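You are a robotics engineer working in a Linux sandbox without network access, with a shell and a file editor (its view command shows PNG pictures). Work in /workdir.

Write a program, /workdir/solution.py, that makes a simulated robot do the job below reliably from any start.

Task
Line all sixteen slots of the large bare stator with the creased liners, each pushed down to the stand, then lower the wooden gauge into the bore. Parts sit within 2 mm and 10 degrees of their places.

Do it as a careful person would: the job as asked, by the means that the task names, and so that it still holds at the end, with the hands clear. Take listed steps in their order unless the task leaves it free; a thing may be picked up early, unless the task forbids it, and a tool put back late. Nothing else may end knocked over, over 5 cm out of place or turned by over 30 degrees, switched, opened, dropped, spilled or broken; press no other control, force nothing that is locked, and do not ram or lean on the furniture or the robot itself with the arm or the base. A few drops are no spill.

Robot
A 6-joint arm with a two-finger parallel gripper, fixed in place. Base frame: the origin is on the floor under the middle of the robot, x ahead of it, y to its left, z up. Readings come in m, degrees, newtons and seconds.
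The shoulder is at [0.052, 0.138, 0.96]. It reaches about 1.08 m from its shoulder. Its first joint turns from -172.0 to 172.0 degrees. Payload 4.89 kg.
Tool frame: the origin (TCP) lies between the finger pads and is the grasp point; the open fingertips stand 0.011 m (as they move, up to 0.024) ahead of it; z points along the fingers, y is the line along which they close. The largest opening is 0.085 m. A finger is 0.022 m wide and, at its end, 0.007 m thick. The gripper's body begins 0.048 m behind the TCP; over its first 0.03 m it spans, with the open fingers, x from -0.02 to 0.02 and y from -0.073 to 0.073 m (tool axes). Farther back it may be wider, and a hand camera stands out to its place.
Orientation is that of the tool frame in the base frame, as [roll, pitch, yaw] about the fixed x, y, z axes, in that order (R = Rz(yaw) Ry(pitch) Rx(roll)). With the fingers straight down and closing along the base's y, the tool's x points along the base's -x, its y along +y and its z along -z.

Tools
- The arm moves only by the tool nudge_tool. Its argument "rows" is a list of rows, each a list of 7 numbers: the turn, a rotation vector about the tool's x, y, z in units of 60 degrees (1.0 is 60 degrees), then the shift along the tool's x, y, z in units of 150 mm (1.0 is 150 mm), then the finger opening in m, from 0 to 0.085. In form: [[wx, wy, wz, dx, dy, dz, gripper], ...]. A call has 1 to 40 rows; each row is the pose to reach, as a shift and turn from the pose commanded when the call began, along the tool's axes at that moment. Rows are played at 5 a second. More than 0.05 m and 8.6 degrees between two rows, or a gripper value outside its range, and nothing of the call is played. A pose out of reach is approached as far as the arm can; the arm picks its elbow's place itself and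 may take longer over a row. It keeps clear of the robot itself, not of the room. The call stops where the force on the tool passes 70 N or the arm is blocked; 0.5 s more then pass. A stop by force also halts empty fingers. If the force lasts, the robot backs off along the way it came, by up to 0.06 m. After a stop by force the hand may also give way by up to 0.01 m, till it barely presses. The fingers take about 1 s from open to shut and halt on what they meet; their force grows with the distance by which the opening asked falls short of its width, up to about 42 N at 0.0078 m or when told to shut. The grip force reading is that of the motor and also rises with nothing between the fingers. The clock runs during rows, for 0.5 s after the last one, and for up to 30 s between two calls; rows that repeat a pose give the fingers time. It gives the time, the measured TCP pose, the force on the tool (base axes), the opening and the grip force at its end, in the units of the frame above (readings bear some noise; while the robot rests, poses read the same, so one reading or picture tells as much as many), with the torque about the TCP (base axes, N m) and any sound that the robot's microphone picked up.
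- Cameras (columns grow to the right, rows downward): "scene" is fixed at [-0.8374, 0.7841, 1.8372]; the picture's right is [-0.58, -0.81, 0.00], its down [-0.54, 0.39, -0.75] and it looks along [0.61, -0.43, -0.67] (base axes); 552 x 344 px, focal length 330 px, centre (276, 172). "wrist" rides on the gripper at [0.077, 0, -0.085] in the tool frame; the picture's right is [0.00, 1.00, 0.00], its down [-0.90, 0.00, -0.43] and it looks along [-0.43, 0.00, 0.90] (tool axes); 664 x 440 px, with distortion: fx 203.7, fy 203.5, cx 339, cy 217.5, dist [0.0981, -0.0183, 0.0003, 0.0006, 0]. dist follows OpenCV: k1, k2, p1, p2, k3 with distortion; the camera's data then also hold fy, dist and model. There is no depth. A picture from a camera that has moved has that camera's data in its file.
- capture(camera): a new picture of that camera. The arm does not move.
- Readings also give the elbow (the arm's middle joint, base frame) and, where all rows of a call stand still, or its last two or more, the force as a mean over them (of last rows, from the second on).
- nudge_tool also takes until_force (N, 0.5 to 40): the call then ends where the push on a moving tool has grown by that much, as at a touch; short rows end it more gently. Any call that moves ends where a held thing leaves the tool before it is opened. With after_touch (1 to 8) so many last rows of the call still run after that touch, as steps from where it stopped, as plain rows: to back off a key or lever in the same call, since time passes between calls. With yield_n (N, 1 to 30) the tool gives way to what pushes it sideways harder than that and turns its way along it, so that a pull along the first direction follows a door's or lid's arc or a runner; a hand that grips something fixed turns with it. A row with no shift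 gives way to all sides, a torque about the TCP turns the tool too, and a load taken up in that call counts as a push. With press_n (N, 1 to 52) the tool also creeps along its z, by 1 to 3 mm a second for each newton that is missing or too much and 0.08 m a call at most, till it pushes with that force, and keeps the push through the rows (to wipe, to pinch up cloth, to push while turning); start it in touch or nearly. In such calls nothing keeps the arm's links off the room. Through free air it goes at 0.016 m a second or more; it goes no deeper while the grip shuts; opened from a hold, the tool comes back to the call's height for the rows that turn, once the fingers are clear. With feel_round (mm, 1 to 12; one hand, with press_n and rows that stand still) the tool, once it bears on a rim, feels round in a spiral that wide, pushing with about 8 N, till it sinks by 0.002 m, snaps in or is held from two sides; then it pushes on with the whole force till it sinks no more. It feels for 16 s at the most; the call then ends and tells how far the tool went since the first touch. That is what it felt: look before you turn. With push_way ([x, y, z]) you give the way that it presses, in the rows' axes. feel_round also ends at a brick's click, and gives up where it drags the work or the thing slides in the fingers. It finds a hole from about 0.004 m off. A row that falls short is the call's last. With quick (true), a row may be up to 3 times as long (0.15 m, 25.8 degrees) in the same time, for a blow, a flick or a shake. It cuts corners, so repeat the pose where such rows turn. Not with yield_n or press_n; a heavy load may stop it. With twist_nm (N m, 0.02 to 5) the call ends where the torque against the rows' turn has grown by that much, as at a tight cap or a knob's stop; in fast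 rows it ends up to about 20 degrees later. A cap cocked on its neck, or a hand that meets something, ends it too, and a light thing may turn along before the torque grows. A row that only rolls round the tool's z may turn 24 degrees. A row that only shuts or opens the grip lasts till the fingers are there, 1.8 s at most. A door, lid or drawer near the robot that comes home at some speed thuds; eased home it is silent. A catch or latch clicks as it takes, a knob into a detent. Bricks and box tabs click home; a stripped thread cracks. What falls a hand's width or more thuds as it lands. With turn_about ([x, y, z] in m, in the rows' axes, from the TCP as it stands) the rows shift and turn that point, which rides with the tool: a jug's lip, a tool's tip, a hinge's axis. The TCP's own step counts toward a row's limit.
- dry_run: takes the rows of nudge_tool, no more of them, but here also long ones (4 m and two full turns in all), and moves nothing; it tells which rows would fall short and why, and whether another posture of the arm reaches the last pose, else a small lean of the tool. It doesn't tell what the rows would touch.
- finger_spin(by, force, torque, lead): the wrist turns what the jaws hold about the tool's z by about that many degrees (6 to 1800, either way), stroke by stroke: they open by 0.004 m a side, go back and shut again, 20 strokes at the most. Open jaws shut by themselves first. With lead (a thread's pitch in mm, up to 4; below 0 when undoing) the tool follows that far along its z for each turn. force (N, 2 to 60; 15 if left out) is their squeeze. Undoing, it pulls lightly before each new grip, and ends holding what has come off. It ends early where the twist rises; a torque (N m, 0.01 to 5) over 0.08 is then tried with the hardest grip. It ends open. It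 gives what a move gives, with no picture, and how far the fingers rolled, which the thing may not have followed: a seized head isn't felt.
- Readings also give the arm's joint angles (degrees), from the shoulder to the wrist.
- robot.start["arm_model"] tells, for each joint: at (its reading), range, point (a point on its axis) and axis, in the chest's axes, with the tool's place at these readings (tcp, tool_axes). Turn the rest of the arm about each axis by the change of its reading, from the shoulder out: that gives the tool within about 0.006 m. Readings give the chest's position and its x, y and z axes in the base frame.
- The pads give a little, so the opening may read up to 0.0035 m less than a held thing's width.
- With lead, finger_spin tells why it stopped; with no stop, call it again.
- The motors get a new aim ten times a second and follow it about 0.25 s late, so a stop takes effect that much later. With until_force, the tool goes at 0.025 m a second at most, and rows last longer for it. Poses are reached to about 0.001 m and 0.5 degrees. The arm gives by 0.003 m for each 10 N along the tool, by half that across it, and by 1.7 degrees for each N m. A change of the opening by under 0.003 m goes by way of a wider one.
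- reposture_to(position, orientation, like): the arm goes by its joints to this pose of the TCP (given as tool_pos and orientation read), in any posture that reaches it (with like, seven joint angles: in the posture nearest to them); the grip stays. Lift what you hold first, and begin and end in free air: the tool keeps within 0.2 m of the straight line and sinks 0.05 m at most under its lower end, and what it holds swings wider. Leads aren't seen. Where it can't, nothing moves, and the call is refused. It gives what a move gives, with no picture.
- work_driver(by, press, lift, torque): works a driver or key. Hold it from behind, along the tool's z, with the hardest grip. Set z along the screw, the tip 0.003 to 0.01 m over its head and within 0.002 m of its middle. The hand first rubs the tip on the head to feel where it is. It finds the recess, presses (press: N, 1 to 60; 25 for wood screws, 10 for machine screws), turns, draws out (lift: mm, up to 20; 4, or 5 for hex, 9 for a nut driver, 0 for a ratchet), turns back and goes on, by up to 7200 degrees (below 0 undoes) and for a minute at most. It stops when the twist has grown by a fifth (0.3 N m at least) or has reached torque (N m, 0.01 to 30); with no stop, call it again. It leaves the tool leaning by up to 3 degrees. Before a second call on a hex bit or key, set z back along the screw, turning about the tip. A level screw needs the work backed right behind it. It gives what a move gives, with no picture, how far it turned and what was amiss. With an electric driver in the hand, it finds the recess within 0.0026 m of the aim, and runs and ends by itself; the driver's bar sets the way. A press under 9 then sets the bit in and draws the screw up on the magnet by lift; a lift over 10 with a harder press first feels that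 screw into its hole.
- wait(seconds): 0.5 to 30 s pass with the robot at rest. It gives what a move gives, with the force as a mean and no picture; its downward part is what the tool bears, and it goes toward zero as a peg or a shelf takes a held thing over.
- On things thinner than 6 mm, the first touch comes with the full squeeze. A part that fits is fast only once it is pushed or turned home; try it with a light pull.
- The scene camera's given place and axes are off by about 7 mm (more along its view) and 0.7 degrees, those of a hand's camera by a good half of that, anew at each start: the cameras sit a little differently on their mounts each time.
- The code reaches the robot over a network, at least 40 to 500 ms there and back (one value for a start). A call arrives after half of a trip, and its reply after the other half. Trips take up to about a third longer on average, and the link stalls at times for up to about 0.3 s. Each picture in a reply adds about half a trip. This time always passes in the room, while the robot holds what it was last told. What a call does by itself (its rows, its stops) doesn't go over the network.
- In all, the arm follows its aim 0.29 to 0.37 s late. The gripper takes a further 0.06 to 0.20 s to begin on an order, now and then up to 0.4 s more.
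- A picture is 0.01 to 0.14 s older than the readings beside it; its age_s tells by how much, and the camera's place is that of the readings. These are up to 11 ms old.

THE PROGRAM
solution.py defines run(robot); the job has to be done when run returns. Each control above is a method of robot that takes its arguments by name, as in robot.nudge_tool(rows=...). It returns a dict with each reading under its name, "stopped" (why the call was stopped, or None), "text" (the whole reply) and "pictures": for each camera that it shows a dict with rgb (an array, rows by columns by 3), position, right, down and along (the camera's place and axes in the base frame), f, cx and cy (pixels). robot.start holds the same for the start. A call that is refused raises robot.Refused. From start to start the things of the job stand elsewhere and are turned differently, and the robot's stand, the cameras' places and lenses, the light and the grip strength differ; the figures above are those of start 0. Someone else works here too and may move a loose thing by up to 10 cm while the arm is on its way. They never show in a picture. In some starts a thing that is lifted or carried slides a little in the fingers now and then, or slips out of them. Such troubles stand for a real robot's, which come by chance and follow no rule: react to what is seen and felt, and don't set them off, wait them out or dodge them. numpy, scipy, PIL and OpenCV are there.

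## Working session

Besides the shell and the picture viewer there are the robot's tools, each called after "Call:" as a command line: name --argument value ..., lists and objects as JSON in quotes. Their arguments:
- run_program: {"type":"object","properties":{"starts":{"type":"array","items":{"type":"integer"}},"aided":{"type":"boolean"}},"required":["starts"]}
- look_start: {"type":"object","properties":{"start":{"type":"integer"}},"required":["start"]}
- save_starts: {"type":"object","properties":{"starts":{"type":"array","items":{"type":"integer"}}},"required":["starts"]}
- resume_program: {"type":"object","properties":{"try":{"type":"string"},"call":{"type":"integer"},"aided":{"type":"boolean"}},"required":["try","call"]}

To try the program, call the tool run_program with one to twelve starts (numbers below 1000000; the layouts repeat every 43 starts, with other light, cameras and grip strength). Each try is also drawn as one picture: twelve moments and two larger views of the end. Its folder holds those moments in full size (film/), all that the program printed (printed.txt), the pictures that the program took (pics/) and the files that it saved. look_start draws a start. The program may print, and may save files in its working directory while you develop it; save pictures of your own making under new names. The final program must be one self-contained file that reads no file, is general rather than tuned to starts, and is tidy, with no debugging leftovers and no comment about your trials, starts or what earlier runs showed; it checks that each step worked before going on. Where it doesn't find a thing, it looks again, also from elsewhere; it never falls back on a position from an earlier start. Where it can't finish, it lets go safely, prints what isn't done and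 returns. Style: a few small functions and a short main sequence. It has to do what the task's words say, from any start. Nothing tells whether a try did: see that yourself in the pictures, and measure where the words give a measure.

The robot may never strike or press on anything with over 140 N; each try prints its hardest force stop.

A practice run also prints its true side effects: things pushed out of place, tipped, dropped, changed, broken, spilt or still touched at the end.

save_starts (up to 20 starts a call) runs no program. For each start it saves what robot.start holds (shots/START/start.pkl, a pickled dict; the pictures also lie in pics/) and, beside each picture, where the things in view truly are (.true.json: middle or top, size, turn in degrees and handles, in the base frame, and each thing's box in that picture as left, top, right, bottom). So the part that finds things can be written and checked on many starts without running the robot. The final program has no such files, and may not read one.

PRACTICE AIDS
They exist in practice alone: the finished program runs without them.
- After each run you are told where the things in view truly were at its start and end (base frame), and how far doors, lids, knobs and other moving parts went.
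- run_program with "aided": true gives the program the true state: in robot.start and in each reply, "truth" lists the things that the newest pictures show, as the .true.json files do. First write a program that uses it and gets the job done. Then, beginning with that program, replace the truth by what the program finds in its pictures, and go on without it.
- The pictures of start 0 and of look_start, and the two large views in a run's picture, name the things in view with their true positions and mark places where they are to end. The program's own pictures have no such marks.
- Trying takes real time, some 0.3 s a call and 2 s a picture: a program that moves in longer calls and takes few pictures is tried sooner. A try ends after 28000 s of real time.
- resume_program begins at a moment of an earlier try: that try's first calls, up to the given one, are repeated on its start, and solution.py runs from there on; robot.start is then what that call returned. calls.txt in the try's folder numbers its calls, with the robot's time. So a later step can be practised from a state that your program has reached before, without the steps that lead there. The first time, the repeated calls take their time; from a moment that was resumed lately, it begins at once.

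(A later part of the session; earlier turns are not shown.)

```bash
cd /workdir; ls; wc -l src/*.py dev/logger.py; cat dev/build.sh; cat src/a_base.py src/b_stator.py
```

```text
dev
pics
runs
shots
solution.py
src
start0
  261 src/a_base.py
   89 src/b_stator.py
   90 src/c_map.py
  115 src/d_liner.py
  103 src/e_bench.py
   65 src/f_plan.py
  234 src/g_act.py
   40 dev/logger.py
  997 total
cd /workdir; cat src/*.py dev/logger.py > solution.py; python3 -c "import solution"
"""Line the sixteen slots of the stator, then lower the gauge into its bore.

Poses are 4 x 4 matrices in the base frame. The frame of a liner has z along its length
and x from its slit to its round back; that of the stator lies in the middle of its top
face, with x pointing away from the robot.
"""
import cv2
import numpy as np
from scipy import ndimage
from scipy.optimize import least_squares
from scipy.signal import fftconvolve
from scipy.spatial import cKDTree
from scipy.spatial.transform import Rotation

MM, DEG = 0.001, np.pi / 180
UP = np.array([0.0, 0.0, 1.0])
SHOULDER = np.array([0.06, 0.0, 0.96])
CAMERA_X = 0.077
OPEN = 0.085
STATOR_HEIGHT, STACK_HEIGHT = 0.061, 0.041
CELL = 0.002
RNG = np.random.default_rng(0)


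# ---------------------------------------------------------------- geometry

def unit(v):
    return v / np.linalg.norm(v, axis=-1, keepdims=True)


def frame(position, axes=np.eye(3)):
    pose = np.zeros(np.broadcast_shapes(np.shape(position)[:-1], np.shape(axes)[:-2]) + (4, 4))
    pose[..., :3, :3], pose[..., :3, 3], pose[..., 3, 3] = axes, position, 1
    return pose


def offset(steps):
    """Poses from rows of a shift and a rotation vector."""
    steps = np.asarray(steps, float)
    return frame(steps[..., :3], Rotation.from_rotvec(steps[..., 3:]).as_matrix())


def shift(x=0.0, y=0.0, z=0.0):
    return frame(np.stack(np.broadcast_arrays(x, y, z), -1))


def turn(axis, angle):
    return offset(np.multiply.outer(angle, np.eye(6)[3 + "xyz".index(axis)]))


def apply(pose, points):
    return points @ np.swapaxes(pose[..., :3, :3], -1, -2) + pose[..., None, :3, 3]


def mirrored(half_mm):
    half = np.array(half_mm) * MM
    return np.r_[half, half[-2::-1] * [1, -1]]


inv = np.linalg.inv
DOWN = turn("x", np.pi)


# ---------------------------------------------------------------- arm

def wrist(position, along):
    """The arm's two wrist centres, the normal of its plane and how far it is stretched."""
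    outer = position - 0.242 * along
    x, y, _ = np.moveaxis(outer - SHOULDER, -1, 0)
    swing = np.arctan2(y, x) - np.arcsin(np.minimum(0.134 / np.hypot(x, y), 1))
    side = np.stack([-np.sin(swing), np.cos(swing), 0 * swing], -1)
    inner = outer - 0.1 * unit(np.cross(along, side))
    return outer, inner, side, np.linalg.norm(inner - 0.134 * side - SHOULDER, axis=-1)


def rolled(position, along, roll):
    """The tool pose that points along a direction with the last joint at an angle."""
    outer, inner, _, _ = wrist(position, along)
    zero = unit(inner - outer)
    return frame(position, np.stack([zero, np.cross(along, zero), along], -1)) @ turn("z", roll)


def roll_of(tools):
    relative = inv(rolled(tools[..., :3, 3], tools[..., :3, 2], 0.0)) @ tools
    return np.arctan2(relative[..., 1, 0], relative[..., 0, 0])


def in_reach(tools):
    _, _, side, stretch = wrist(tools[..., :3, 3], tools[..., :3, 2])
    singular = np.abs((side * tools[..., :3, 2]).sum(-1)) > 0.93
    return (stretch > 0.25) & (stretch < 0.81) & (np.abs(roll_of(tools)) < 168 * DEG) & ~singular


def pulled_in(tool):
    """The nearest pose toward the robot that the arm reaches."""
    inward = unit((SHOULDER - tool[:3, 3]) * [1, 1, 0])
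    while wrist(tool[:3, 3], tool[:3, 2])[3] > 0.80:
        tool = frame(0.005 * inward) @ tool
    return rolled(tool[:3, 3], tool[:3, 2], np.clip(roll_of(tool), -165 * DEG, 165 * DEG))


def path(start, goal, step):
    """Poses along a straight line, on which the last joint stays within its range."""
    ends = [np.r_[p[:3, 3], p[:3, 2], roll_of(p)] for p in (start, goal)]
    count = max(1, int(np.ceil(np.linalg.norm(goal[:3, 3] - start[:3, 3]) / step)))
    while True:
        line = np.linspace(*ends, count + 1)
        poses = rolled(line[:, :3], unit(line[:, 3:6]), line[:, 6])
        turns = Rotation.from_matrix((inv(poses[:-1]) @ poses[1:])[:, :3, :3]).magnitude()
        if turns.max() < 8.3 * DEG:
            return poses[1:]
        count += 1


def pose_in(reply):
    axes = Rotation.from_euler("xyz", reply["orientation"], degrees=True).as_matrix()
    return frame(np.array(reply["tool_pos"]), axes)


class Arm:
    """Moves the tool to poses in the base frame and takes the hand camera's pictures."""

    def __init__(self, robot):
        self.robot, self.reply = robot, robot.start
        self.aim, self.samples = self.pose, 1
        self.opening = OPEN
        self.mount = np.zeros(6)

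    @property
    def pose(self):
        return pose_in(self.reply)

    def move(self, goal=None, opening=None, step=0.045, rest=1, **guards):
        """Go straight to a pose; tells whether the tool got there without a stop."""
        self.opening = self.opening if opening is None else opening
        poses = list(path(self.aim, self.aim if goal is None else goal, step))
        poses += poses[-1:] * rest
        while poses:
            part, poses = np.array(poses[:20]), poses[20:]
            steps = inv(self.aim) @ part
            turns = Rotation.from_matrix(steps[:, :3, :3]).as_rotvec(degrees=True)
            rows = np.c_[turns / 60, steps[:, :3, 3] / 0.15, np.full(len(part), self.opening)]
            self.reply = self.robot.nudge_tool(rows=rows.tolist(), **guards)
            error = inv(part[-1]) @ self.pose
            error = np.r_[error[:3, 3], Rotation.from_matrix(error[:3, :3]).as_rotvec()]
            if self.reply["stopped"] or np.abs(error / np.repeat([5 * MM, 3 * DEG], 3)).max() > 1:
                self.aim, self.samples = self.pose, 1
                return False
            # A stop leaves the commanded pose uncertain; the readings since then settle it.
            self.samples += 1
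            self.aim = part[-1] @ offset(error / self.samples * (not guards))
        return True

    def look(self):
        return View(self.robot.capture(camera="wrist")["pictures"]["wrist"], self.mount)


# ---------------------------------------------------------------- pictures

class View:
    """A picture, its camera and its edges."""

    def __init__(self, picture, mount=np.zeros(6)):
        self.picture, self.rgb = picture, picture["rgb"]
        u, _, v = np.linalg.svd(np.c_[picture["right"], picture["down"], picture["along"]])
        self.nominal = frame(np.array(picture["position"]), u @ v)
        self.pose = self.nominal @ offset(mount)
        r, g, b = cv2.split(np.sqrt(self.rgb.astype(np.float32) + 4))
        self.edges = cv2.merge([cv2.Sobel(channel, -1, *way, scale=1 / 8)
                                for channel in ((r + g + b) / 3, 2 * (r - b)) for way in ((1, 0), (0, 1))])

    def lens(self, points):
        """Pixels of points given in the camera's frame."""
        c = self.picture
        k1, k2, p1, p2 = map(float, c.get("dist", np.zeros(4))[:4])
        depth = np.maximum(points[..., 2], MM)
        x, y = points[..., 0] / depth, points[..., 1] / depth
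        r2 = np.minimum(x * x + y * y, 4)
        gain = 1 + r2 * (k1 + k2 * r2) + 2 * (p1 * y + p2 * x)
        return np.stack([c["f"] * (x * gain + p2 * r2) + c["cx"],
                         c.get("fy", c["f"]) * (y * gain + p1 * r2) + c["cy"]], -1)

    def pixels(self, points):
        return self.lens((points - self.pose[:3, 3]) @ self.pose[:3, :3])

    def sample(self, image, points):
        return cv2.remap(image, self.pixels(points).astype(np.float32), None, cv2.INTER_LINEAR)


def past_fingers(points):
    """Whether the hand camera sees points, given in its frame, past the open gripper."""
    depth = np.maximum(points[..., 2], MM)
    x, y = np.abs(points[..., 0]) / depth, points[..., 1] / depth
    skyline = np.interp(x, [0.28, 0.29, 0.5, 0.75, 1.1, 1.5], [0.66, 0.08, 0.08, 0.42, 0.48, 0.95])
    return (x < 1.4) & (y > -0.92) & (y < skyline)


class Outline:
    """The edges of a thing, as points with directions in its own frame."""

    def __init__(self, segments, spacing):
        points, steps, self.index = [], [], []
        for index, (a, b) in enumerate(segments):
            count = int(np.ceil(np.linalg.norm(b - a) / spacing))
            points += [a + (b - a) * (k + 0.5) / count for k in range(count)]
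            steps += [(b - a) / count] * count
            self.index += [index] * count
        self.points, self.ends = np.float32(points), np.float32(points) + np.float32(steps)

    def seen_from(self, eyes):
        return np.ones((len(eyes), len(self.points)), bool)

    def match(self, views, poses, held=False):
        """For each pose, how well the outline lies on edges of the pictures, from 0 to 1."""
        total, length = 0, 1e-6
        for view in views:
            local = np.float32(inv(view.pose) @ poses)
            axes, places = local[:, :3, :3], local[:, :3, 3:]
            seen = self.seen_from(-(axes * places).sum(1))
            used = seen.any(0)
            points, ends = (np.swapaxes(axes @ p[used].T + places, 1, 2) for p in (self.points, self.ends))
            pixels = view.lens(points)
            wx, wy = np.moveaxis(view.lens(ends) - pixels, -1, 0)
            ax, ay, bx, by = cv2.split(cv2.remap(view.edges, pixels, None, cv2.INTER_CUBIC))
            size = np.sqrt(wx * wx + wy * wy) + 1e-6
            across = np.sqrt((ax * wy - ay * wx) ** 2 + (bx * wy - by * wx) ** 2)
            along = np.sqrt((ax * wx + ay * wy) ** 2 + (bx * wx + by * wy) ** 2)
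            edge = np.maximum(across - 0.5 * along, 0) / size
            weight = size * (seen[:, used] & (held or past_fingers(points.mean(0))))
            total, length = total + (weight * edge / (edge + 0.6)).sum(1), length + weight.sum(1)
        return total / length


def search(score, guess, spread, prior=0.003, count=300, rounds=12):
    """The best pose near a guess, by the cross-entropy method, and its score."""
    spread = np.asarray(spread, float)
    mean, cover = np.zeros(6), np.eye(6)
    for k in range(rounds):
        steps = RNG.multivariate_normal(mean, cover, count * (1 if k else 3), method="eigh") * (spread > 0)
        merit = score(guess @ offset(steps * spread)) - prior * (steps ** 2).sum(1)
        best = steps[np.argsort(-merit)[:count // 10]]
        mean, cover = best.mean(0), 0.3 * cover + 0.7 * np.cov(best.T)
    pose = guess @ offset(mean * spread)
    return pose, float(score(pose[None])[0])


def fit(outline, views, guess, mm, degrees, held=False, **options):
    spread = np.r_[np.multiply(mm, MM), np.multiply(degrees, DEG)]
    return search(lambda poses: outline.match(views, poses, held), guess, spread, **options)


def chain(corners, z=0.0):
    corners = np.c_[corners, np.full(len(corners), z)]
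    return list(zip(corners[:-1], corners[1:]))


def arc(radius, start, stop, count):
    angles = np.linspace(start, stop, count + 1)
    return radius * np.c_[np.cos(angles), np.sin(angles)]


# ---------------------------------------------------------------- stator

SLOT = mirrored([(48.2, 5.2), (59.4, 7.15), (63.0, 6.19), (65.6, 3.58), (66.55, 0)])
TOOTH = chain(SLOT) + chain(arc(0.044, 4 * DEG, 18.5 * DEG, 2))
SLOT_TURNS = turn("z", np.arange(16) * np.pi / 8)
STATOR = Outline([apply(t, np.array(edge)) for t in SLOT_TURNS for edge in TOOTH], 6 * MM)
STACK = Outline(chain(arc(0.075 * np.sqrt(2), np.pi / 4, 2.25 * np.pi, 4)), 5 * MM)


def find_ring(view, middle, reach, step):
    """The strongest ring of sixteen marks at the stator's height: pose and score."""
    axis = np.arange(-reach, reach, step)
    grid = np.dstack([*np.meshgrid(axis, axis), np.zeros((len(axis),) * 2)]) + middle
    image = np.log(view.sample(cv2.cvtColor(view.rgb, cv2.COLOR_RGB2GRAY), grid).astype(np.float32) + 10)
    image -= cv2.GaussianBlur(image, (0, 0), 0.008 / step)
    x, y = np.meshgrid(*[np.arange(-int(0.075 / step), int(0.075 / step) + 1) * step] * 2)
    ring = np.exp(-0.5 * ((np.hypot(x, y) - 0.059) / 0.005) ** 2)
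    ring /= ring.sum()
    wave = fftconvolve(image, ring * np.exp(16j * np.arctan2(y, x)), "same")
    score = np.abs(wave) / np.sqrt(fftconvolve(image ** 2, ring, "same") + 1e-3)
    best = np.unravel_index(score.argmax(), score.shape)
    return frame(grid[best]) @ turn("z", np.angle(-wave[best]) / 16), score[best]


def over(point, height, roll=0.0, lean=0.0, ahead=0.0):
    """The pose, within reach, from which the camera looks down on a point."""
    tool = rolled(point + height * UP, -UP, roll)
    return pulled_in(tool @ turn("y", lean) @ shift(x=ahead - CAMERA_X))


def find_stator(arm):
    """Find the ring of slots in the scene picture, or else by sweeping round with the hand."""
    level = np.array([*SHOULDER[:2], 0.80])
    scene = View(arm.robot.capture(camera="scene")["pictures"]["scene"])
    guesses = [find_ring(scene, level, 1.0, 3 * MM)[0][:3, 3]]
    guesses += [level + [*xy, 0] for xy in arc(0.7, -100 * DEG, 120 * DEG, 11)]
    for guess in guesses:
        arm.move(over(guess, 0.22, ahead=0.03), OPEN)
        stator, score = find_ring(arm.look(), guess, 0.25, 2 * MM)
        if score > 0.45:
            return stator
    raise Unfinished("the stator was not found")


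def squared(views, stator):
    """Turn the stator's frame by whole slots till it lies along the sides of the stack."""
    outward = (stator[:3, 3] - SHOULDER) * [1, 1, 0]
    ways = stator @ SLOT_TURNS
    ways = ways[np.argsort(ways[:, :3, 0] @ outward)[-4:]]
    return ways[STACK.match(views, ways).argmax()]


def calibrate(arm, stator):
    """Look at the stator from all round; solve for its pose and for the camera's mount."""
    views = []
    for roll, lean, height in [(0, 0, 0.10), (-75, 20, 0.07), (-150, 0, 0.07), (-150, -20, 0.10), (-75, -20, 0.10),
                               (0, -20, 0.07), (0, 20, 0.07), (75, 0, 0.07), (150, 20, 0.10), (150, -20, 0.07)]:
        arm.move(over(stator[:3, 3], height, roll * DEG, lean * DEG, ahead=0.03))
        views.append(arm.look())
    marks = np.c_[arc(0.055, 0, 1.5 * np.pi, 3), np.zeros(4)]
    rings = [max((find_ring(view, stator[:3, 3] + z * UP, 0.11, 2 * MM) for z in (-0.008, 0, 0.008)),
                 key=lambda found: found[1])[0] for view in views]
    sightings = [frame(ring[:3, 3], stator[:3, :3]) for ring in rings]
    for spread in (1.5, 0.6, 0.3):
        fits = [fit(STATOR, [view], seen, [spread, spread, 2 * spread], [spread] * 3)
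                for view, seen in zip(views, sightings)]
        pixels = [view.pixels(apply(seen, marks)) for view, (seen, _) in zip(views, fits)]

        def errors(x):
            points = apply(stator @ offset([*x[6:9], 0, 0, x[9]]), marks)
            misses = [view.lens(apply(inv(view.nominal @ offset(x[:6])), points)) - target
                      for view, target in zip(views, pixels)]
            return np.r_[np.ravel(misses), x[:3] / 0.03, x[3:6] / 0.05]

        solved = least_squares(errors, np.r_[arm.mount, np.zeros(4)], loss="soft_l1", f_scale=0.2, x_scale=0.01)
        arm.mount, stator = solved.x[:6], stator @ offset([*solved.x[6:9], 0, 0, solved.x[9]])
        for view in views:
            view.pose = view.nominal @ offset(arm.mount)
        sightings = [stator] * len(views)
        log("calibrate", spread, np.median(np.abs(solved.fun)), arm.mount * 1000, stator[:3, 3] * 1000, [f[1] for f in fits])
    if np.median(np.abs(solved.fun)) > 0.5:
        raise Unfinished("the views of the stator do not agree")
    return squared(views, stator)


class Unfinished(Exception):
    """The job cannot be carried on."""
```

```bash
cd /workdir; cat src/c_map.py src/d_liner.py src/e_bench.py
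```

```text
# ---------------------------------------------------------------- map of the bench

class DepthMap:
    """Depths that stereo finds between two neighbouring views."""
    FOCAL, HALF = 230, np.array([380, 280])

    def __init__(self, left, right, level):
        self.eye, base = left.pose[:3, 3], right.pose[:3, 3] - left.pose[:3, 3]
        x, y = unit(base), unit(np.cross(-UP, base))
        self.axes = np.c_[x, y, np.cross(x, y)]
        column, row = np.meshgrid(*[np.arange(2 * half) for half in self.HALF])
        rays = np.dstack([(np.dstack([column, row]) - self.HALF) / self.FOCAL, np.ones(row.shape)]) @ self.axes.T
        images = [view.sample(np.uint8(np.sqrt(view.rgb * 255.0)), view.pose[:3, 3] + rays) for view in (left, right)]
        clear = [past_fingers(rays @ view.pose[:3, :3]) for view in (left, right)]
        scale, height = self.FOCAL * np.linalg.norm(base), self.eye[2] - level
        least = int(scale / (height + 0.03))
        count = 16 * int(np.ceil((scale / (height - 0.11) - least) / 16))
        matcher = cv2.StereoSGBM_create(least, count, 3, P1=216, P2=1300, disp12MaxDiff=1, preFilterCap=31,
                                        uniquenessRatio=10, speckleWindowSize=30, speckleRange=1,
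                                        mode=cv2.STEREO_SGBM_MODE_HH)
        disparity = np.maximum(matcher.compute(*images) / 16, 1)
        partner = np.maximum(column - disparity.astype(int), 0)
        good = (disparity > least) & clear[0] & np.take_along_axis(clear[1], partner, 1)
        self.depth = np.float32(np.where(good, scale / disparity, np.nan))
        self.points = np.float32(self.eye + rays[good] * self.depth[good, None])
        self.image = images[0]

    def probe(self, points):
        """How far behind each point the surface seen lies, and its colour."""
        local = (points - self.eye) @ self.axes
        pixels = np.rint(local[:, :2] / local[:, 2:] * self.FOCAL).astype(int) + self.HALF
        column, row = np.clip(pixels, 0, 2 * self.HALF - 1).T
        return self.depth[row, column] - local[:, 2], self.image[row, column]


def surface_points(views, level):
    """Points on which several depth maps agree, and whether each is paler than the wood."""
    maps = [DepthMap(a, b, level) for a, b in zip(views, views[1:])
            if 0.02 < np.linalg.norm(a.pose[:3, 3] - b.pose[:3, 3]) < 0.08]
    cells = np.concatenate([np.int32(np.rint(m.points[m.points[:, 2] > level - 4 * MM] / CELL)) for m in maps])
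    _, first, counts = np.unique(cells @ [1 << 24, 1 << 12, 1], return_index=True, return_counts=True)
    points = cells[first[counts > 1]] * CELL
    agree, through, colours = np.zeros(len(points)), np.zeros(len(points)), np.zeros(points.shape)
    for depth_map in maps:
        gap, colour = depth_map.probe(points)
        hit = np.abs(gap) < 2.5 * MM
        agree, through, colours = agree + hit, through + (gap > 4 * MM), colours + hit[:, None] * colour
    good = (agree >= 3) & (agree > through)
    points, colours = points[good], 2 * np.log(colours[good] / agree[good, None] + 8)
    red, _, blue = (colours - np.median(colours[(points[:, 2] < level + 4 * MM)
                                                & (colours[:, 0] > colours[:, 1])], 0)).T
    return points, (blue - red > 0.22) & (blue > 0.4)


def disc(width):
    return cv2.getStructuringElement(cv2.MORPH_ELLIPSE, (round(width / CELL) | 1,) * 2)


class Relief:
    """Heights over a grid of the base's x and y; zero where nothing was seen."""

    def __init__(self, middle, points):
        self.corner = np.rint(middle[:2] / CELL) * CELL - 0.7
        self.heights = np.zeros((700, 700), np.float32)
        self.add(points)
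        self.heights = cv2.medianBlur(self.heights, 3)

    def cells(self, points):
        index = np.clip(np.rint((points[..., :2] - self.corner) / CELL).astype(int), 0, 699)
        return index[..., 0], index[..., 1]

    def add(self, points):
        np.maximum.at(self.heights, self.cells(points), np.float32(points[..., 2]))

    def under(self, points):
        return self.heights[self.cells(points)]

    def blobs(self, mask):
        """The middle, at the top's height, and the area of each patch of a mask."""
        labels, count = ndimage.label(mask)
        for label in range(1, count + 1):
            cells = np.argwhere(labels == label)
            top = np.median(self.heights[tuple(cells.T)])
            yield np.r_[self.corner + cells.mean(0) * CELL, top], len(cells) * CELL ** 2

    def opened(self, width):
        """The heights without whatever is narrower than a width."""
        return cv2.morphologyEx(self.heights, cv2.MORPH_OPEN, disc(width))


# ---------------------------------------------------------------- liners

SECTION = mirrored([(-9.9, 2.0), (-8.05, 4.98), (2.95, 6.95), (6.42, 6.02), (8.97, 3.48), (9.9, 0)])
NORMALS = unit((np.roll(SECTION, -1, 0) - SECTION)[:, ::-1] * [-1, 1])
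HALF_LENGTH = 0.025
SEATED = SLOT_TURNS @ shift(0.0565, 0, HALF_LENGTH - STACK_HEIGHT)


class LinerOutline(Outline):
    """Both rims, outside and inside, and the creases and lips that run between them."""

    def __init__(self):
        inner = SECTION - 0.7 * MM * unit(NORMALS + np.roll(NORMALS, 1, 0))
        rims = [chain(corners, end * HALF_LENGTH) for end in (1, -1) for corners in (SECTION, inner)]
        creases = [(np.r_[corner, -0.023], np.r_[corner, 0.023]) for corner in SECTION]
        super().__init__(sum(rims, []) + creases, 4 * MM)

    def seen_from(self, eyes):
        facing = eyes[:, :2] @ NORMALS.T > (SECTION * NORMALS).sum(1)
        walls, before = facing[:, :-1], np.roll(facing, 1, 1)
        rims = [seen for end in (1, -1) for into in [eyes[:, 2:] * end > HALF_LENGTH]
                for seen in (walls != into, walls & into)]
        creases = facing != before
        creases[:, [0, -1]] |= facing[:, -1:]
        return np.hstack(rims + [creases])[:, self.index]


LINER = LinerOutline()
LINER_BODY = np.array([[*(scale * corner), z] for scale in (0.25, 0.5, 0.75, 0.95)
                       for corner in np.linspace(SECTION, np.roll(SECTION, 1, 0), 6).reshape(-1, 2)
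                       for z in np.linspace(-HALF_LENGTH, HALF_LENGTH, 26)])


def distance_to(liner, points):
    """Roughly how far points lie outside of a liner."""
    x, y, z = np.abs(apply(inv(liner), points)).T
    return np.maximum(np.hypot(np.maximum(x - 3 * MM, 0), y) - 7 * MM, z - HALF_LENGTH)


def is_upright(liner):
    return abs(liner[2, 2]) > np.cos(8 * DEG)


def nearest_views(views, point, count=6):
    clear = [view for view in views if past_fingers(apply(inv(view.pose), point[None]))[0]]
    return sorted(clear, key=lambda view: np.linalg.norm(view.pose[:3, 3] - point))[:count]


def fit_liner(views, guess, mm, tilt):
    """Fit a liner near a guess, whichever way its slit faces."""
    tries = [fit(LINER, views, guess @ turn("z", angle), mm, [tilt, tilt, 20], count=80, rounds=5)
             for angle in np.arange(6) * np.pi / 3]
    tries = sorted(tries, key=lambda found: -found[1])[:3]
    if tries[0][1] < 0.3:
        return tries[0]
    return max((fit(LINER, views, pose, np.divide(mm, 2), [tilt / 2, tilt / 2, 8], count=120, rounds=8)
                for pose, _ in tries), key=lambda found: found[1])


def standing_liners(views, relief, stator):
    """Liners that stand show as narrow peaks of the relief."""
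    level = stator[2, 3] - STATOR_HEIGHT
    peaks = (relief.heights - relief.opened(0.03) > 0.012) & (relief.heights > level + 0.04)
    for top, area in relief.blobs(peaks):
        x, y, z = apply(inv(stator), top[None])[0]
        in_slot, near = max(abs(x), abs(y)) < 0.078 and z < 0.015, nearest_views(views, top)
        if 50 * MM ** 2 < area < 600 * MM ** 2 and near and not in_slot:
            yield fit_liner(near, frame(top - HALF_LENGTH * UP), [2, 2, 2], 0)


def lying_liners(views, points):
    """Liners that lie or lean show as strips of pale points."""
    while len(points):
        tree = cKDTree(points)
        crowd = tree.query_ball_point(points, 0.01, return_length=True)
        seed = points[crowd.argmax()]
        near, seen_in = points[tree.query_ball_point(seed, 0.05)], nearest_views(views, seed)
        if crowd.max() < 25 or not seen_in:
            return

        def filled(poses):
            x, y, z = np.moveaxis(apply(inv(poses), near[::2]), -1, 0)
            return np.exp(-((x * x + y * y) / 0.007 ** 2) ** 2 - (z / HALF_LENGTH) ** 8).sum(1) / 150

        starts = frame(seed) @ turn("z", np.arange(4) * np.pi / 4) @ turn("y", np.pi / 2)
        strip = max((search(filled, start, [0.003, 0.005, 0.012, 0.4, 0.4, 0], count=100, rounds=8)
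                     for start in starts), key=lambda found: found[1])[0]
        pose, score = fit_liner(seen_in, shift(z=-3 * MM) @ strip, [2, 2, 3], 5)
        yield pose, score
        points = points[(distance_to(pose, points) > 3 * MM) & (np.linalg.norm(points - seed, axis=1) > 0.01)]


def find_liners(views, points, pale, stator, seated):
    """The loose liners, of which there are as many as slots without one."""
    level, wanted = stator[2, 3] - STATOR_HEIGHT, 16 - len(seated)
    x, y, _ = apply(inv(stator), points).T
    within = (x < 0.145) & (np.abs(y) < 0.5) & (wanted > 0)
    found = list(standing_liners(views, Relief(stator[:3, 3], points[within]), stator))
    log("standing", [s for _, s in found])
    found = [pose for pose, score in found if score > 0.48]
    points = points[within & pale & (points[:, 2] > level + 5 * MM)]
    for liner in found + list(seated):
        points = points[distance_to(liner, points) > 3 * MM]
    whites = Relief(stator[:3, 3], points)
    whites.heights = cv2.dilate(whites.opened(0.03), disc(0.03))
    strips = lying_liners(views, points[points[:, 2] > whites.under(points) + 4 * MM])
    for _, (pose, score) in zip(range(wanted + 10 if len(found) < wanted else 0), strips):
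        log("strip", pose, score)
        if score > 0.58 and all(distance_to(other, pose[None, :3, 3]) > 0 for other in found + list(seated)):
            found.append(pose)
        if len(found) >= wanted:
            break
    return found


# ---------------------------------------------------------------- room for the hand

def block(x, y, z, step):
    """A grid of points, in mm, that fills a box and its mirror image across the grip."""
    axes = [np.linspace(a, b, int(np.ceil((b - a) / step)) + 1) for a, b in (x, y, z)]
    points = np.stack(np.meshgrid(*axes), -1).reshape(-1, 3) * MM
    return np.r_[points, points * [1, -1, 1]]


TIP = 0.024
SLACK = 4 * MM
FINGERS = np.r_[block((-11, 11), (0.1, 11.5), (6, 24), 4), block((-11, 11), (0.1, 17.5), (-13, 6), 6),
                block((-20, 20), (0.1, 36), (-32, -13.5), 10)]
HOUSING = np.r_[block((-20, 20), (0, 73), (-78, -40), 15), block((-38, 38), (0, 38), (-200, -75), 20),
                block((45, 100), (0, 24), (-115, -72), 12)]
JOINT = np.array([[*xy, z] for radius, z in ((0.06, -0.02), (0.04, -0.06)) for xy in arc(radius, 0, 2 * np.pi, 16)])


def hand_points(tools, widths=0.0):
    """Points of the wrist and of the hand, its fingers a little wider than what they grip."""
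    fingers = FINGERS + np.multiply.outer(np.broadcast_to(widths, len(tools)) / 2, np.sign(FINGERS) * [0, 1, 0])
    outer, inner, side, _ = wrist(tools[:, :3, 3], tools[:, :3, 2])
    joints = [centre[:, None] + JOINT for centre in (outer, inner, inner - 0.134 * side)]
    return np.concatenate([apply(tools, fingers), apply(tools, HOUSING), *joints], 1)


class Bench:
    """What a survey shows: loose liners, lined slots and the height of everything else."""

    def __init__(self, views, stator, lined):
        self.views, self.stator, self.level = views, stator, stator[2, 3] - STATOR_HEIGHT
        self.slots, self.lined = stator @ SEATED, lined
        points, pale = surface_points(views, self.level)
        self.liners = find_liners(views, points, pale, stator, self.slots[self.lined])
        for liner in self.liners:
            points = points[distance_to(liner, points) > 4 * MM]
        self.relief = Relief(stator[:3, 3], points)
        heights = self.relief.heights
        heights[(heights > 0) & (heights < self.level + 7 * MM)] = self.level
        gap, nearest = ndimage.distance_transform_edt(heights == 0, return_indices=True)
        self.relief.heights = np.where(gap * CELL < 0.015, heights[tuple(nearest)], 0)

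    def heights(self, without=None):
        heights = self.relief.heights.copy()
        for liner in [*self.liners, *self.slots[self.lined]]:
            if liner is not without:
                body = np.float32(apply(liner, LINER_BODY))
                np.maximum.at(heights, self.relief.cells(body), body[:, 2])
        return heights

    def room(self, tools, widths, without=None):
        """For each tool pose, 0 where it does not fit, up to 4 where it is 6 mm from everything."""
        room, usable = np.zeros(len(tools)), in_reach(tools) & in_reach(shift(z=0.06) @ tools)
        if usable.any():
            points = hand_points(tools[usable], np.broadcast_to(widths, len(tools))[usable])
            heights, cells = self.heights(without), self.relief.cells(points)
            for margin in (0, 0.004, 0.008, 0.012):
                room[usable] += (points[..., 2] > cv2.dilate(heights, disc(margin))[cells] + MM).all(1)
        return room

    def free_spots(self):
        """Places on the bare bench, well inside its edges, the nearest to the stator's front first."""
        heights = self.heights()
        free = (cv2.dilate(heights, disc(0.06)) < self.level + MM) & (cv2.erode(heights, disc(0.09)) > 0)
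        grid = np.mgrid[-0.24:0.001:0.02, -0.3:0.301:0.02, -STATOR_HEIGHT:0].reshape(3, -1).T
        spots = apply(self.stator, grid[np.argsort(np.hypot(grid[:, 0] + 0.16, grid[:, 1]))])
        return spots[free[self.relief.cells(spots)]][:30]


def survey(arm, stator, lined):
    """Take three zigzag rows of pictures over the bench; each survey is placed a little differently."""
    views, jitter = [], RNG.uniform(-0.015, 0.015, 3)
    TAG[0] = "survey"
    for x, roll, way in ((-0.22, 0, 1), (-0.08, 0, -1), (0.06, 165 * DEG, 1)):
        for k, y in enumerate(np.linspace(-0.31, 0.31, 15)[::way]):
            place = apply(stator, np.array([[x + 0.028 * (k % 2 - 0.5), y, 0]]) + jitter * [1, 1, 0])[0]
            pose = over(place, 0.105, roll)
            if not views:
                arm.move(pulled_in(shift(z=max(0, pose[2, 3] - arm.aim[2, 3])) @ arm.aim))
            arm.move(pose, OPEN)
            views.append(arm.look())
    TAG[0] = ""
    return Bench(views, stator, lined)


def travel(arm, bench, goal, opening=None, load=None):
    """Rise, cross over as low as is safe and come down to a pose. A load is given as points."""
    ceiling = np.maximum(cv2.dilate(bench.heights(), disc(0.04)), bench.level + 0.066) + 0.012
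    for height in np.arange(0.84, 1.1, 0.01):
        ends = [shift(z=max(0, height - pose[2, 3])) @ pose for pose in (arm.aim, goal)]
        ends = [pose if in_reach(pose) else pulled_in(pose) for pose in ends]
        tools = np.r_[ends[:1], path(*ends, 0.02)]
        points = hand_points(tools, max(arm.opening, opening or 0))
        if load is not None:
            points = np.concatenate([points, apply(tools, load)], 1)
        if (points[..., 2] > ceiling[bench.relief.cells(points)]).all():
            break
    for pose, grip in ((ends[0], None), (ends[1], opening), (goal, opening)):
        if not np.allclose(pose, arm.aim, atol=2 * MM) and not arm.move(pose, grip):
            return False
    return True
```

```bash
cd /workdir; cat src/f_plan.py src/g_act.py dev/logger.py dev/util.py
```

```text
# ---------------------------------------------------------------- choosing grips

class Grips:
    """Ways to hold a liner: its pose in the tool's frame, its width there and a cost."""

    def __init__(self, pitches, holds, depths):
        spin, pitch, hold, depth, aside = np.reshape(np.meshgrid(
            np.arange(0, 360, 15) * DEG, np.multiply(pitches, DEG), holds, depths, [0, -0.005, 0.005]), (5, -1))
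        across = SECTION @ np.array([np.sin(spin), -np.cos(spin)])
        middle = (across.max(0) + across.min(0)) / 2
        tools = (shift(z=HALF_LENGTH - hold) @ turn("z", spin) @ DOWN @ shift(aside, middle)
                 @ turn("y", pitch) @ shift(z=depth - TIP))
        self.poses, self.widths = inv(tools), np.ptp(across, axis=0)
        self.costs = (np.abs(pitch - pitches[0] * DEG) * 5 + np.abs(hold - holds[0]) * 100
                      + np.abs(depth - depths[0]) * 300 + np.abs(aside) * 300)


FROM_ABOVE = Grips([0, -12, 12, -24, 24], [0.015, 0.011], [0])
FROM_ASIDE = Grips([68, 76, 60, 50, 38], [0.012, 0.006], [0.003, 0.0, 0.006])


def ranked_picks(bench, liner, grips):
    """The grips that fit on a liner where it is, the best first, as (cost, grip, width, flip)."""
    picks = []
    for flip in (np.eye(4), DOWN):
        tools = liner @ flip @ inv(grips.poses)
        lean = np.arccos(np.clip(-tools[:, 2, 2], -1, 1))
        sensible = np.flatnonzero((lean < 50 * DEG) & ((liner @ flip)[2, 2] > -0.3))
        room = bench.room(tools[sensible], grips.widths[sensible], without=liner)
        costs = (grips.costs[sensible] + np.array([np.inf, 5, 2.5, 1, 0])[room.astype(int)] + lean[sensible]
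                 + 6 * np.abs(tools[sensible, 2, 1]) + 0.15 * np.abs(roll_of(tools[sensible])))
        picks += [(cost + RNG.uniform(0, 0.2), grips.poses[k], grips.widths[k], flip)
                  for cost, k in zip(costs, sensible) if cost < np.inf]
    return sorted(picks, key=lambda pick: pick[0])


def choose_slot(bench, grip, roll):
    """The empty slot for a held liner: one of the farthest, without much turning."""
    tools = bench.slots @ inv(grip)
    usable = ~bench.lined & in_reach(shift(z=0.02) @ tools) & in_reach(shift(z=0.07) @ tools)
    costs = 0.3 * np.abs(roll_of(tools) - roll) - 30 * np.linalg.norm(bench.slots[:, :3, 3] - SHOULDER, axis=1)
    return int(np.where(usable, costs, np.inf).argmin()) if usable.any() else None


def choose_spot(bench, grip, width):
    """A pose in which a held liner can be stood on the bench."""
    spots = bench.free_spots()
    poses = (frame(spots + HALF_LENGTH * UP)[:, None] @ turn("z", np.arange(0, 360, 15) * DEG)).reshape(-1, 4, 4)
    room = bench.room(poses @ inv(grip), width + 0.01)
    return poses[room.argmax()] if len(room) and room.max() > 1 else None


def plan(bench, liner):
    """How to grip a liner so that it can go into a slot, or else be stood up for a second grip."""
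    if is_upright(liner):
        picks = ranked_picks(bench, liner, FROM_ABOVE)
        direct = [pick for pick in picks if choose_slot(bench, pick[1], 0) is not None]
        if direct:
            return min(direct[:40], key=lambda pick: pick[0] - 20 * np.linalg.norm(
                bench.slots[choose_slot(bench, pick[1], 0), :3, 3] - SHOULDER)), True
    else:
        picks = ranked_picks(bench, liner, FROM_ASIDE)
    return next(((pick, False) for pick in picks[:30] if choose_spot(bench, *pick[1:3]) is not None), None)


# ---------------------------------------------------------------- handling liners

class Lost(Exception):
    """A thing is not where it was thought to be; the bench has to be looked over again."""


def raised(pose, height):
    return shift(z=height) @ pose


def look_closer(arm, bench, liner, tool):
    """The liner's pose from two close pictures; None if it is no longer there."""
    views = []
    for pose in (over(liner[:3, 3], 0.085, roll_of(tool)), raised(tool, 0.06)):
        travel(arm, bench, pose, OPEN)
        views.append(arm.look())
    tilt = 0 if abs(liner[2, 2]) > 0.9999 else 3
    pose, score = fit(LINER, views, liner, [1, 1, 1.5], [tilt, tilt, 5])
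    log("closer", score, inv(liner) @ pose)
    return pose if score > 0.45 else None


def in_hand(arm, grip):
    """The held liner's pose in the tool's frame, starting from a guess."""
    if arm.reply["gripper_width"] < 6 * MM:
        raise Lost
    view, tool = arm.look(), arm.pose
    near = fit(LINER, [view], tool @ grip, [0.6, 0.6, 0.5], [1, 1, 1.5], held=True, prior=0.01)
    wide = fit(LINER, [view], tool @ grip, [2, 2, 4], [6, 6, 5], held=True, prior=0.005, count=500)
    pose = wide[0] if wide[1] > near[1] + 0.1 else near[0]
    log("in hand", near[1], wide[1], (inv(tool @ grip) @ pose @ [0, 0, -HALF_LENGTH, 1] - [0, 0, -HALF_LENGTH, 1])[:3] * 1000,
        Rotation.from_matrix((inv(tool @ grip) @ pose)[:3, :3]).as_rotvec(degrees=True), "w", arm.reply["gripper_width"] * 1000)
    return inv(tool) @ pose


def pick_up(arm, bench, liner, grip, width):
    """Grip a liner; gives its pose in the tool's frame."""
    tool = liner @ inv(grip)
    arm.move(raised(tool, 0.03), width + 2 * SLACK, rest=2)
    arm.move(tool, step=4 * MM, rest=2, until_force=4)
    log("pick", (inv(tool) @ arm.pose)[:3, 3] * 1000)
    if np.linalg.norm(arm.pose[:3, 3] - tool[:3, 3]) > 4 * MM:
        raise Lost
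    grip = inv(arm.pose) @ liner
    arm.move(opening=0.0, rest=2)
    across = apply(grip, LINER_BODY)[:, 1]
    grip = shift(y=-(across.max() + across.min()) / 2) @ grip
    if not 6 * MM < arm.reply["gripper_width"] < 22 * MM or not arm.move(raised(arm.aim, 0.03), step=0.015):
        raise Lost
    return grip


def carry(arm, bench, grip, liner):
    """Bring the held liner to a pose; gives its pose in the tool's frame on arrival."""
    if not travel(arm, bench, liner @ inv(grip), load=apply(grip, LINER_BODY[::25])):
        raise Lost
    return in_hand(arm, grip)


MISSES = [(0, 0), (0, 0), (1, 0), (-1, 0), (0, 1), (0, -1), (1, 1), (-1, -1), (1, -1), (-1, 1)]


def insert(arm, bench, grip, slot):
    """Lower the held liner into a slot and let it go; tells whether it went in."""
    mouth = raised(slot, STACK_HEIGHT)
    grip = carry(arm, bench, grip, raised(mouth, 0.025))
    for k, miss in enumerate(MISSES):
        tool = mouth @ shift(*np.multiply(miss, 1.2 * MM)) @ inv(grip)
        lowest = apply(tool, FINGERS)[:, 2].min() - bench.stator[2, 3]
        depth = min(0.02, lowest - 0.013)
        arm.move(raised(tool, 0.004), step=5 * MM, until_force=4)
        log("  above", (inv(mouth) @ arm.pose @ grip @ [0, 0, -HALF_LENGTH, 1] + [0, 0, HALF_LENGTH, 0])[:3] * 1000)
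        arm.move(raised(tool, -depth), step=2 * MM, until_force=5)
        log("  insert", k, (inv(mouth) @ arm.pose @ grip @ [0, 0, -HALF_LENGTH, 1] + [0, 0, HALF_LENGTH, 0])[:3] * 1000, arm.reply["contact_force"])
        if tool[2, 3] - arm.pose[2, 3] > min(0.009, depth - 2 * MM):
            arm.move(opening=0.028, rest=2)
            return True
        arm.move(raised(tool, 0.018), step=0.01)
        grip = in_hand(arm, grip)
    return False


def push_home(arm, slot):
    """Press on a liner with shut fingers; tells whether its top was felt at the seated height."""
    arm.move(raised(arm.aim, 0.028))
    tips = apply(arm.aim, np.array([[-0.008, 0, TIP], [0, 0, TIP], [0.008, 0, TIP]]))
    tip = tips[tips[:, 2].argmin()] if np.ptp(tips[:, 2]) > MM else tips[1]
    tool = frame(slot[:3, 3] + HALF_LENGTH * UP - tip) @ arm.aim
    arm.move(raised(tool, 0.024), 0.0, rest=3)
    touched = not arm.move(raised(tool, -0.006), step=2.5 * MM, until_force=5)
    error = arm.pose[2, 3] - tool[2, 3]
    log("  push", touched, error * 1000)
    arm.move(raised(tool, 0.025))
    return touched and abs(error) < 3 * MM


def stand_up(arm, bench, grip, width):
    """Stand the held liner on a free spot; gives its pose there."""
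    spot = choose_spot(bench, grip, width)
    if spot is None:
        raise Lost
    grip = carry(arm, bench, grip, raised(spot, 0.03))
    tool = spot @ inv(grip)
    arm.move(raised(tool, 0.008), step=5 * MM, until_force=3)
    arm.move(raised(tool, -0.005), step=1.5 * MM, until_force=2)
    log("  stand", (inv(spot) @ arm.pose @ grip)[:3, 3] * 1000, tool)
    arm.move(opening=width + 0.014, rest=3)
    arm.move(raised(arm.aim, 0.04), step=0.01)
    views = []
    for ahead in (0, 0.06):
        travel(arm, bench, over(spot[:3, 3], 0.085, ahead=ahead), OPEN)
        views.append(arm.look())
    liner, score = fit_liner(views, spot, [3, 3, 0], 0)
    log("  stood", score, inv(spot) @ liner)
    if score < 0.5:
        raise Lost
    return liner


def next_job(bench):
    """Standing liners come first, the farthest of them while all slots are open to it."""
    order = sorted(bench.liners, key=lambda liner: (not is_upright(liner), -np.linalg.norm(liner[:3, 3] - SHOULDER)))
    jobs = []
    for liner in order:
        job = plan(bench, liner)
        if job:
            jobs.append((liner, *job))
            if job[0][0] < 4.5:
                break
    return min(jobs, key=lambda job: job[1][0], default=None)


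def line_slots(arm, bench):
    """Put the liners that a survey found into slots, till something is not as expected."""
    for _ in range(40):
        job = None if bench.lined.all() else next_job(bench)
        if job is None:
            return
        liner, (cost, grip, width, flip), direct = job
        log("job", liner, "cost", cost, "direct", direct, "tool", liner @ flip @ inv(grip))
        seen = look_closer(arm, bench, liner @ flip, liner @ flip @ inv(grip))
        if seen is None:
            raise Lost
        grip = pick_up(arm, bench, seen, grip, width)
        bench.liners = [other for other in bench.liners if other is not liner]
        slot = choose_slot(bench, grip, roll_of(arm.aim)) if direct else None
        if slot is not None and insert(arm, bench, grip, bench.slots[slot]):
            if not push_home(arm, bench.slots[slot]):
                raise Lost
            bench.lined[slot] = True
            log("LINED", slot, bench.lined.sum())
        else:
            bench.liners.append(stand_up(arm, bench, grip, width))


# ---------------------------------------------------------------- gauge

GAUGE = Outline(chain(arc(0.0435, 0, 2 * np.pi, 48), 0.0425) + chain(arc(0.0135, 0, 2 * np.pi, 24), 0.0723), 0.01)


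def find_gauge(bench):
    """The gauge shows as a round plateau; its frame lies in the middle of its foot."""
    plateau = np.abs(bench.relief.opened(0.06) - bench.level - 0.045) < 0.006
    fits = [fit(GAUGE, nearest_views(bench.views, top), frame(np.r_[top[:2], bench.level]), [3, 3, 0], [0, 0, 0])
            for top, _ in bench.relief.blobs(plateau) if nearest_views(bench.views, top)]
    gauge, score = max(fits, key=lambda found: found[1], default=(None, 0))
    log("gauge", gauge, score)
    if score < 0.4:
        raise Lost
    return gauge


def set_gauge(arm, bench):
    """Lift the gauge by its handle and lower it into the bore; tells whether it reached the stand."""
    gauge, floor = find_gauge(bench), raised(bench.stator, -STACK_HEIGHT)
    views = []
    for roll in (-90 * DEG, 90 * DEG, 0):
        travel(arm, bench, over(gauge[:3, 3], 0.135, roll, ahead=0.02), OPEN)
        views.append(arm.look())
    gauge, score = fit(GAUGE, views, gauge, [1.5, 1.5, 0], [0, 0, 0])
    log("gauge closer", gauge, score)
    if score < 0.4:
        raise Lost
    ways = [rolled(gauge[:3, 3] + 0.079 * UP, -UP, 0.0) @ shift(z=TIP) @ turn("y", lean * DEG) @ shift(z=-TIP)
            for lean in (0, -8, -16, -24)]
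    tool = next((way for way in ways if in_reach(raised(way, 0.09))), ways[-1])
    travel(arm, bench, raised(tool, 0.035), 0.045)
    arm.move(tool, step=4 * MM, rest=2, until_force=4)
    grip = inv(arm.pose) @ gauge
    grip[1, 3] = 0
    arm.move(opening=0.0, rest=3)
    log("gauge grip", arm.reply["gripper_width"], grip)
    if not 0.02 < arm.reply["gripper_width"] < 0.031:
        raise Lost
    floor[:3, :3] = (rolled(floor[:3, 3], -UP, 0.0) @ inv(rolled(gauge[:3, 3], -UP, 0.0)) @ gauge)[:3, :3]
    foot = np.c_[arc(0.044, 0, 2 * np.pi, 24), np.zeros(25)]
    if not travel(arm, bench, raised(floor, 0.06) @ inv(grip), load=apply(grip, foot)):
        raise Lost
    view = arm.look()
    seen, score = fit(GAUGE, [view], arm.pose @ grip, [1, 1, 1], [1, 1, 0], held=True)
    log("gauge in hand", score, inv(arm.pose @ grip) @ seen)
    for miss in MISSES:
        tool = floor @ shift(*np.multiply(miss, 1.2 * MM)) @ inv(grip)
        arm.move(raised(tool, 0.046), step=4 * MM, until_force=6)
        arm.move(raised(tool, -0.005), step=2 * MM, until_force=10)
        log("  gauge insert", (inv(floor) @ arm.pose @ grip)[:3, 3] * 1000, arm.reply["contact_force"])
        if arm.pose[2, 3] - tool[2, 3] < 2.5 * MM:
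            arm.move(opening=0.045, rest=3)
            arm.move(raised(arm.aim, 0.05))
            return True
        arm.move(raised(tool, 0.047), step=5 * MM)
    return False


def run(robot):
    arm = Arm(robot)
    TAG[0] = "cal"
    stator = calibrate(arm, find_stator(arm))
    KEEP.update(stator=stator, mount=arm.mount); log("stator", stator)
    lined = np.zeros(16, bool)
    for _ in range(5):
        bench = survey(arm, stator, lined)
        log("SURVEY", len(bench.liners), lined.sum())
        try:
            if lined.all():
                if set_gauge(arm, bench):
                    break
            else:
                line_slots(arm, bench)
        except Lost:
            log("LOST")
            arm.move(opening=max(arm.opening, 0.03), rest=2)
    arm.move(pulled_in(raised(arm.aim, 0.08)))
    print("lined", lined.sum())

# ==== dev harness
import pickle, time
np.set_printoptions(precision=2, suppress=True, linewidth=220)
LOG, TAG = [], [""]
_f = [None]
def _fmt(v):
    if isinstance(v, np.ndarray) and v.shape == (4, 4):
        return "<%s z%s x%s>" % ((v[:3, 3] * 1000).round(1), v[:3, 2].round(3), v[:3, 0].round(2))
    if isinstance(v, (float, np.floating)): return "%.3f" % v
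    if isinstance(v, (list, tuple)): return "[" + " ".join(_fmt(k) for k in v) + "]"
    return str(v)
CALLS = [0]
def log(*a):
    if _f[0] is None: _f[0] = open("log.txt", "w")
    _f[0].write("c%d p%d " % (CALLS[0], len(LOG)) + " ".join(_fmt(v) for v in a) + "\n"); _f[0].flush()
class Spy:
    def __init__(s, robot): s.r = robot; s.start = robot.start; s.Refused = robot.Refused; s.last = robot.start
    def capture(s, camera):
        CALLS[0] += 1
        r = s.r.capture(camera=camera)
        if camera == "wrist":
            p = dict(r["pictures"]["wrist"]); p["png"] = cv2.imencode(".png", p.pop("rgb"))[1]
            LOG.append(dict(picture=p, truth=r.get("truth"), tag=TAG[0], call=CALLS[0], last={k: v for k, v in s.last.items() if k not in ("pictures", "truth")}))
        return r
    def __getattr__(s, name):
        def call(**kw):
            CALLS[0] += 1
            s.last = r = getattr(s.r, name)(**kw)
            if r["stopped"] or "out of reach" in r["text"] or "sound" in r["text"]: log("  reply:", r["stopped"], "|", [l for l in r["text"].split("\n") if "reach" in l or "sound" in l])
            return r
        return call
KEEP = {}
_run = run
def run(robot):
    t = time.process_time()
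    try: _run(Spy(robot))
    finally:
        log("cpu", time.process_time() - t)
        pickle.dump(dict(log=LOG, **KEEP), open("log.pkl", "wb"))
import sys, os, pickle, time, glob
os.environ["OMP_NUM_THREADS"] = "1"
import numpy as np, cv2
np.set_printoptions(precision=2, suppress=True, linewidth=220)
def source(*names):
    import types
    m = types.ModuleType("sol"); m.log = lambda *a: None
    for n in names or sorted(os.path.basename(f) for f in glob.glob("/workdir/src/*.py")):
        exec(compile(open("/workdir/src/" + n).read(), "/workdir/src/" + n, "exec"), m.__dict__)
    return m
def load(S, run):
    D = pickle.load(open("/workdir/runs/%s/log.pkl" % run, "rb"))
    def view(i):
        p = dict(D["log"][i]["picture"]); p["rgb"] = cv2.imdecode(p["png"], 1)
        return S.View(p, D["mount"])
    D["view"] = view
    return D
def truth(D, idx=None):
    seen = {}
    for i, l in enumerate(D["log"]):
        if idx is not None and i not in idx: continue
        for t in l["truth"] or []:
            if not any(k["name"] == t["name"] and np.linalg.norm(np.subtract(k["centre"], t["centre"])) < 0.004 for k in seen.values()): seen[len(seen)] = t
    return list(seen.values())
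def sheet(ims, n, path="/tmp/a.png"):
    ims = list(ims)
    while len(ims) % n: ims.append(ims[0] * 0)
    cv2.imwrite(path, np.vstack([np.hstack(ims[i:i + n]) for i in range(0, len(ims), n)]))
```

```bash
cd /workdir; sh dev/build.sh; ls runs | tail -5; du -sh runs
```

```text
013_start26
013_start28
013_start35
013_start41
013_start5
435M	runs
```

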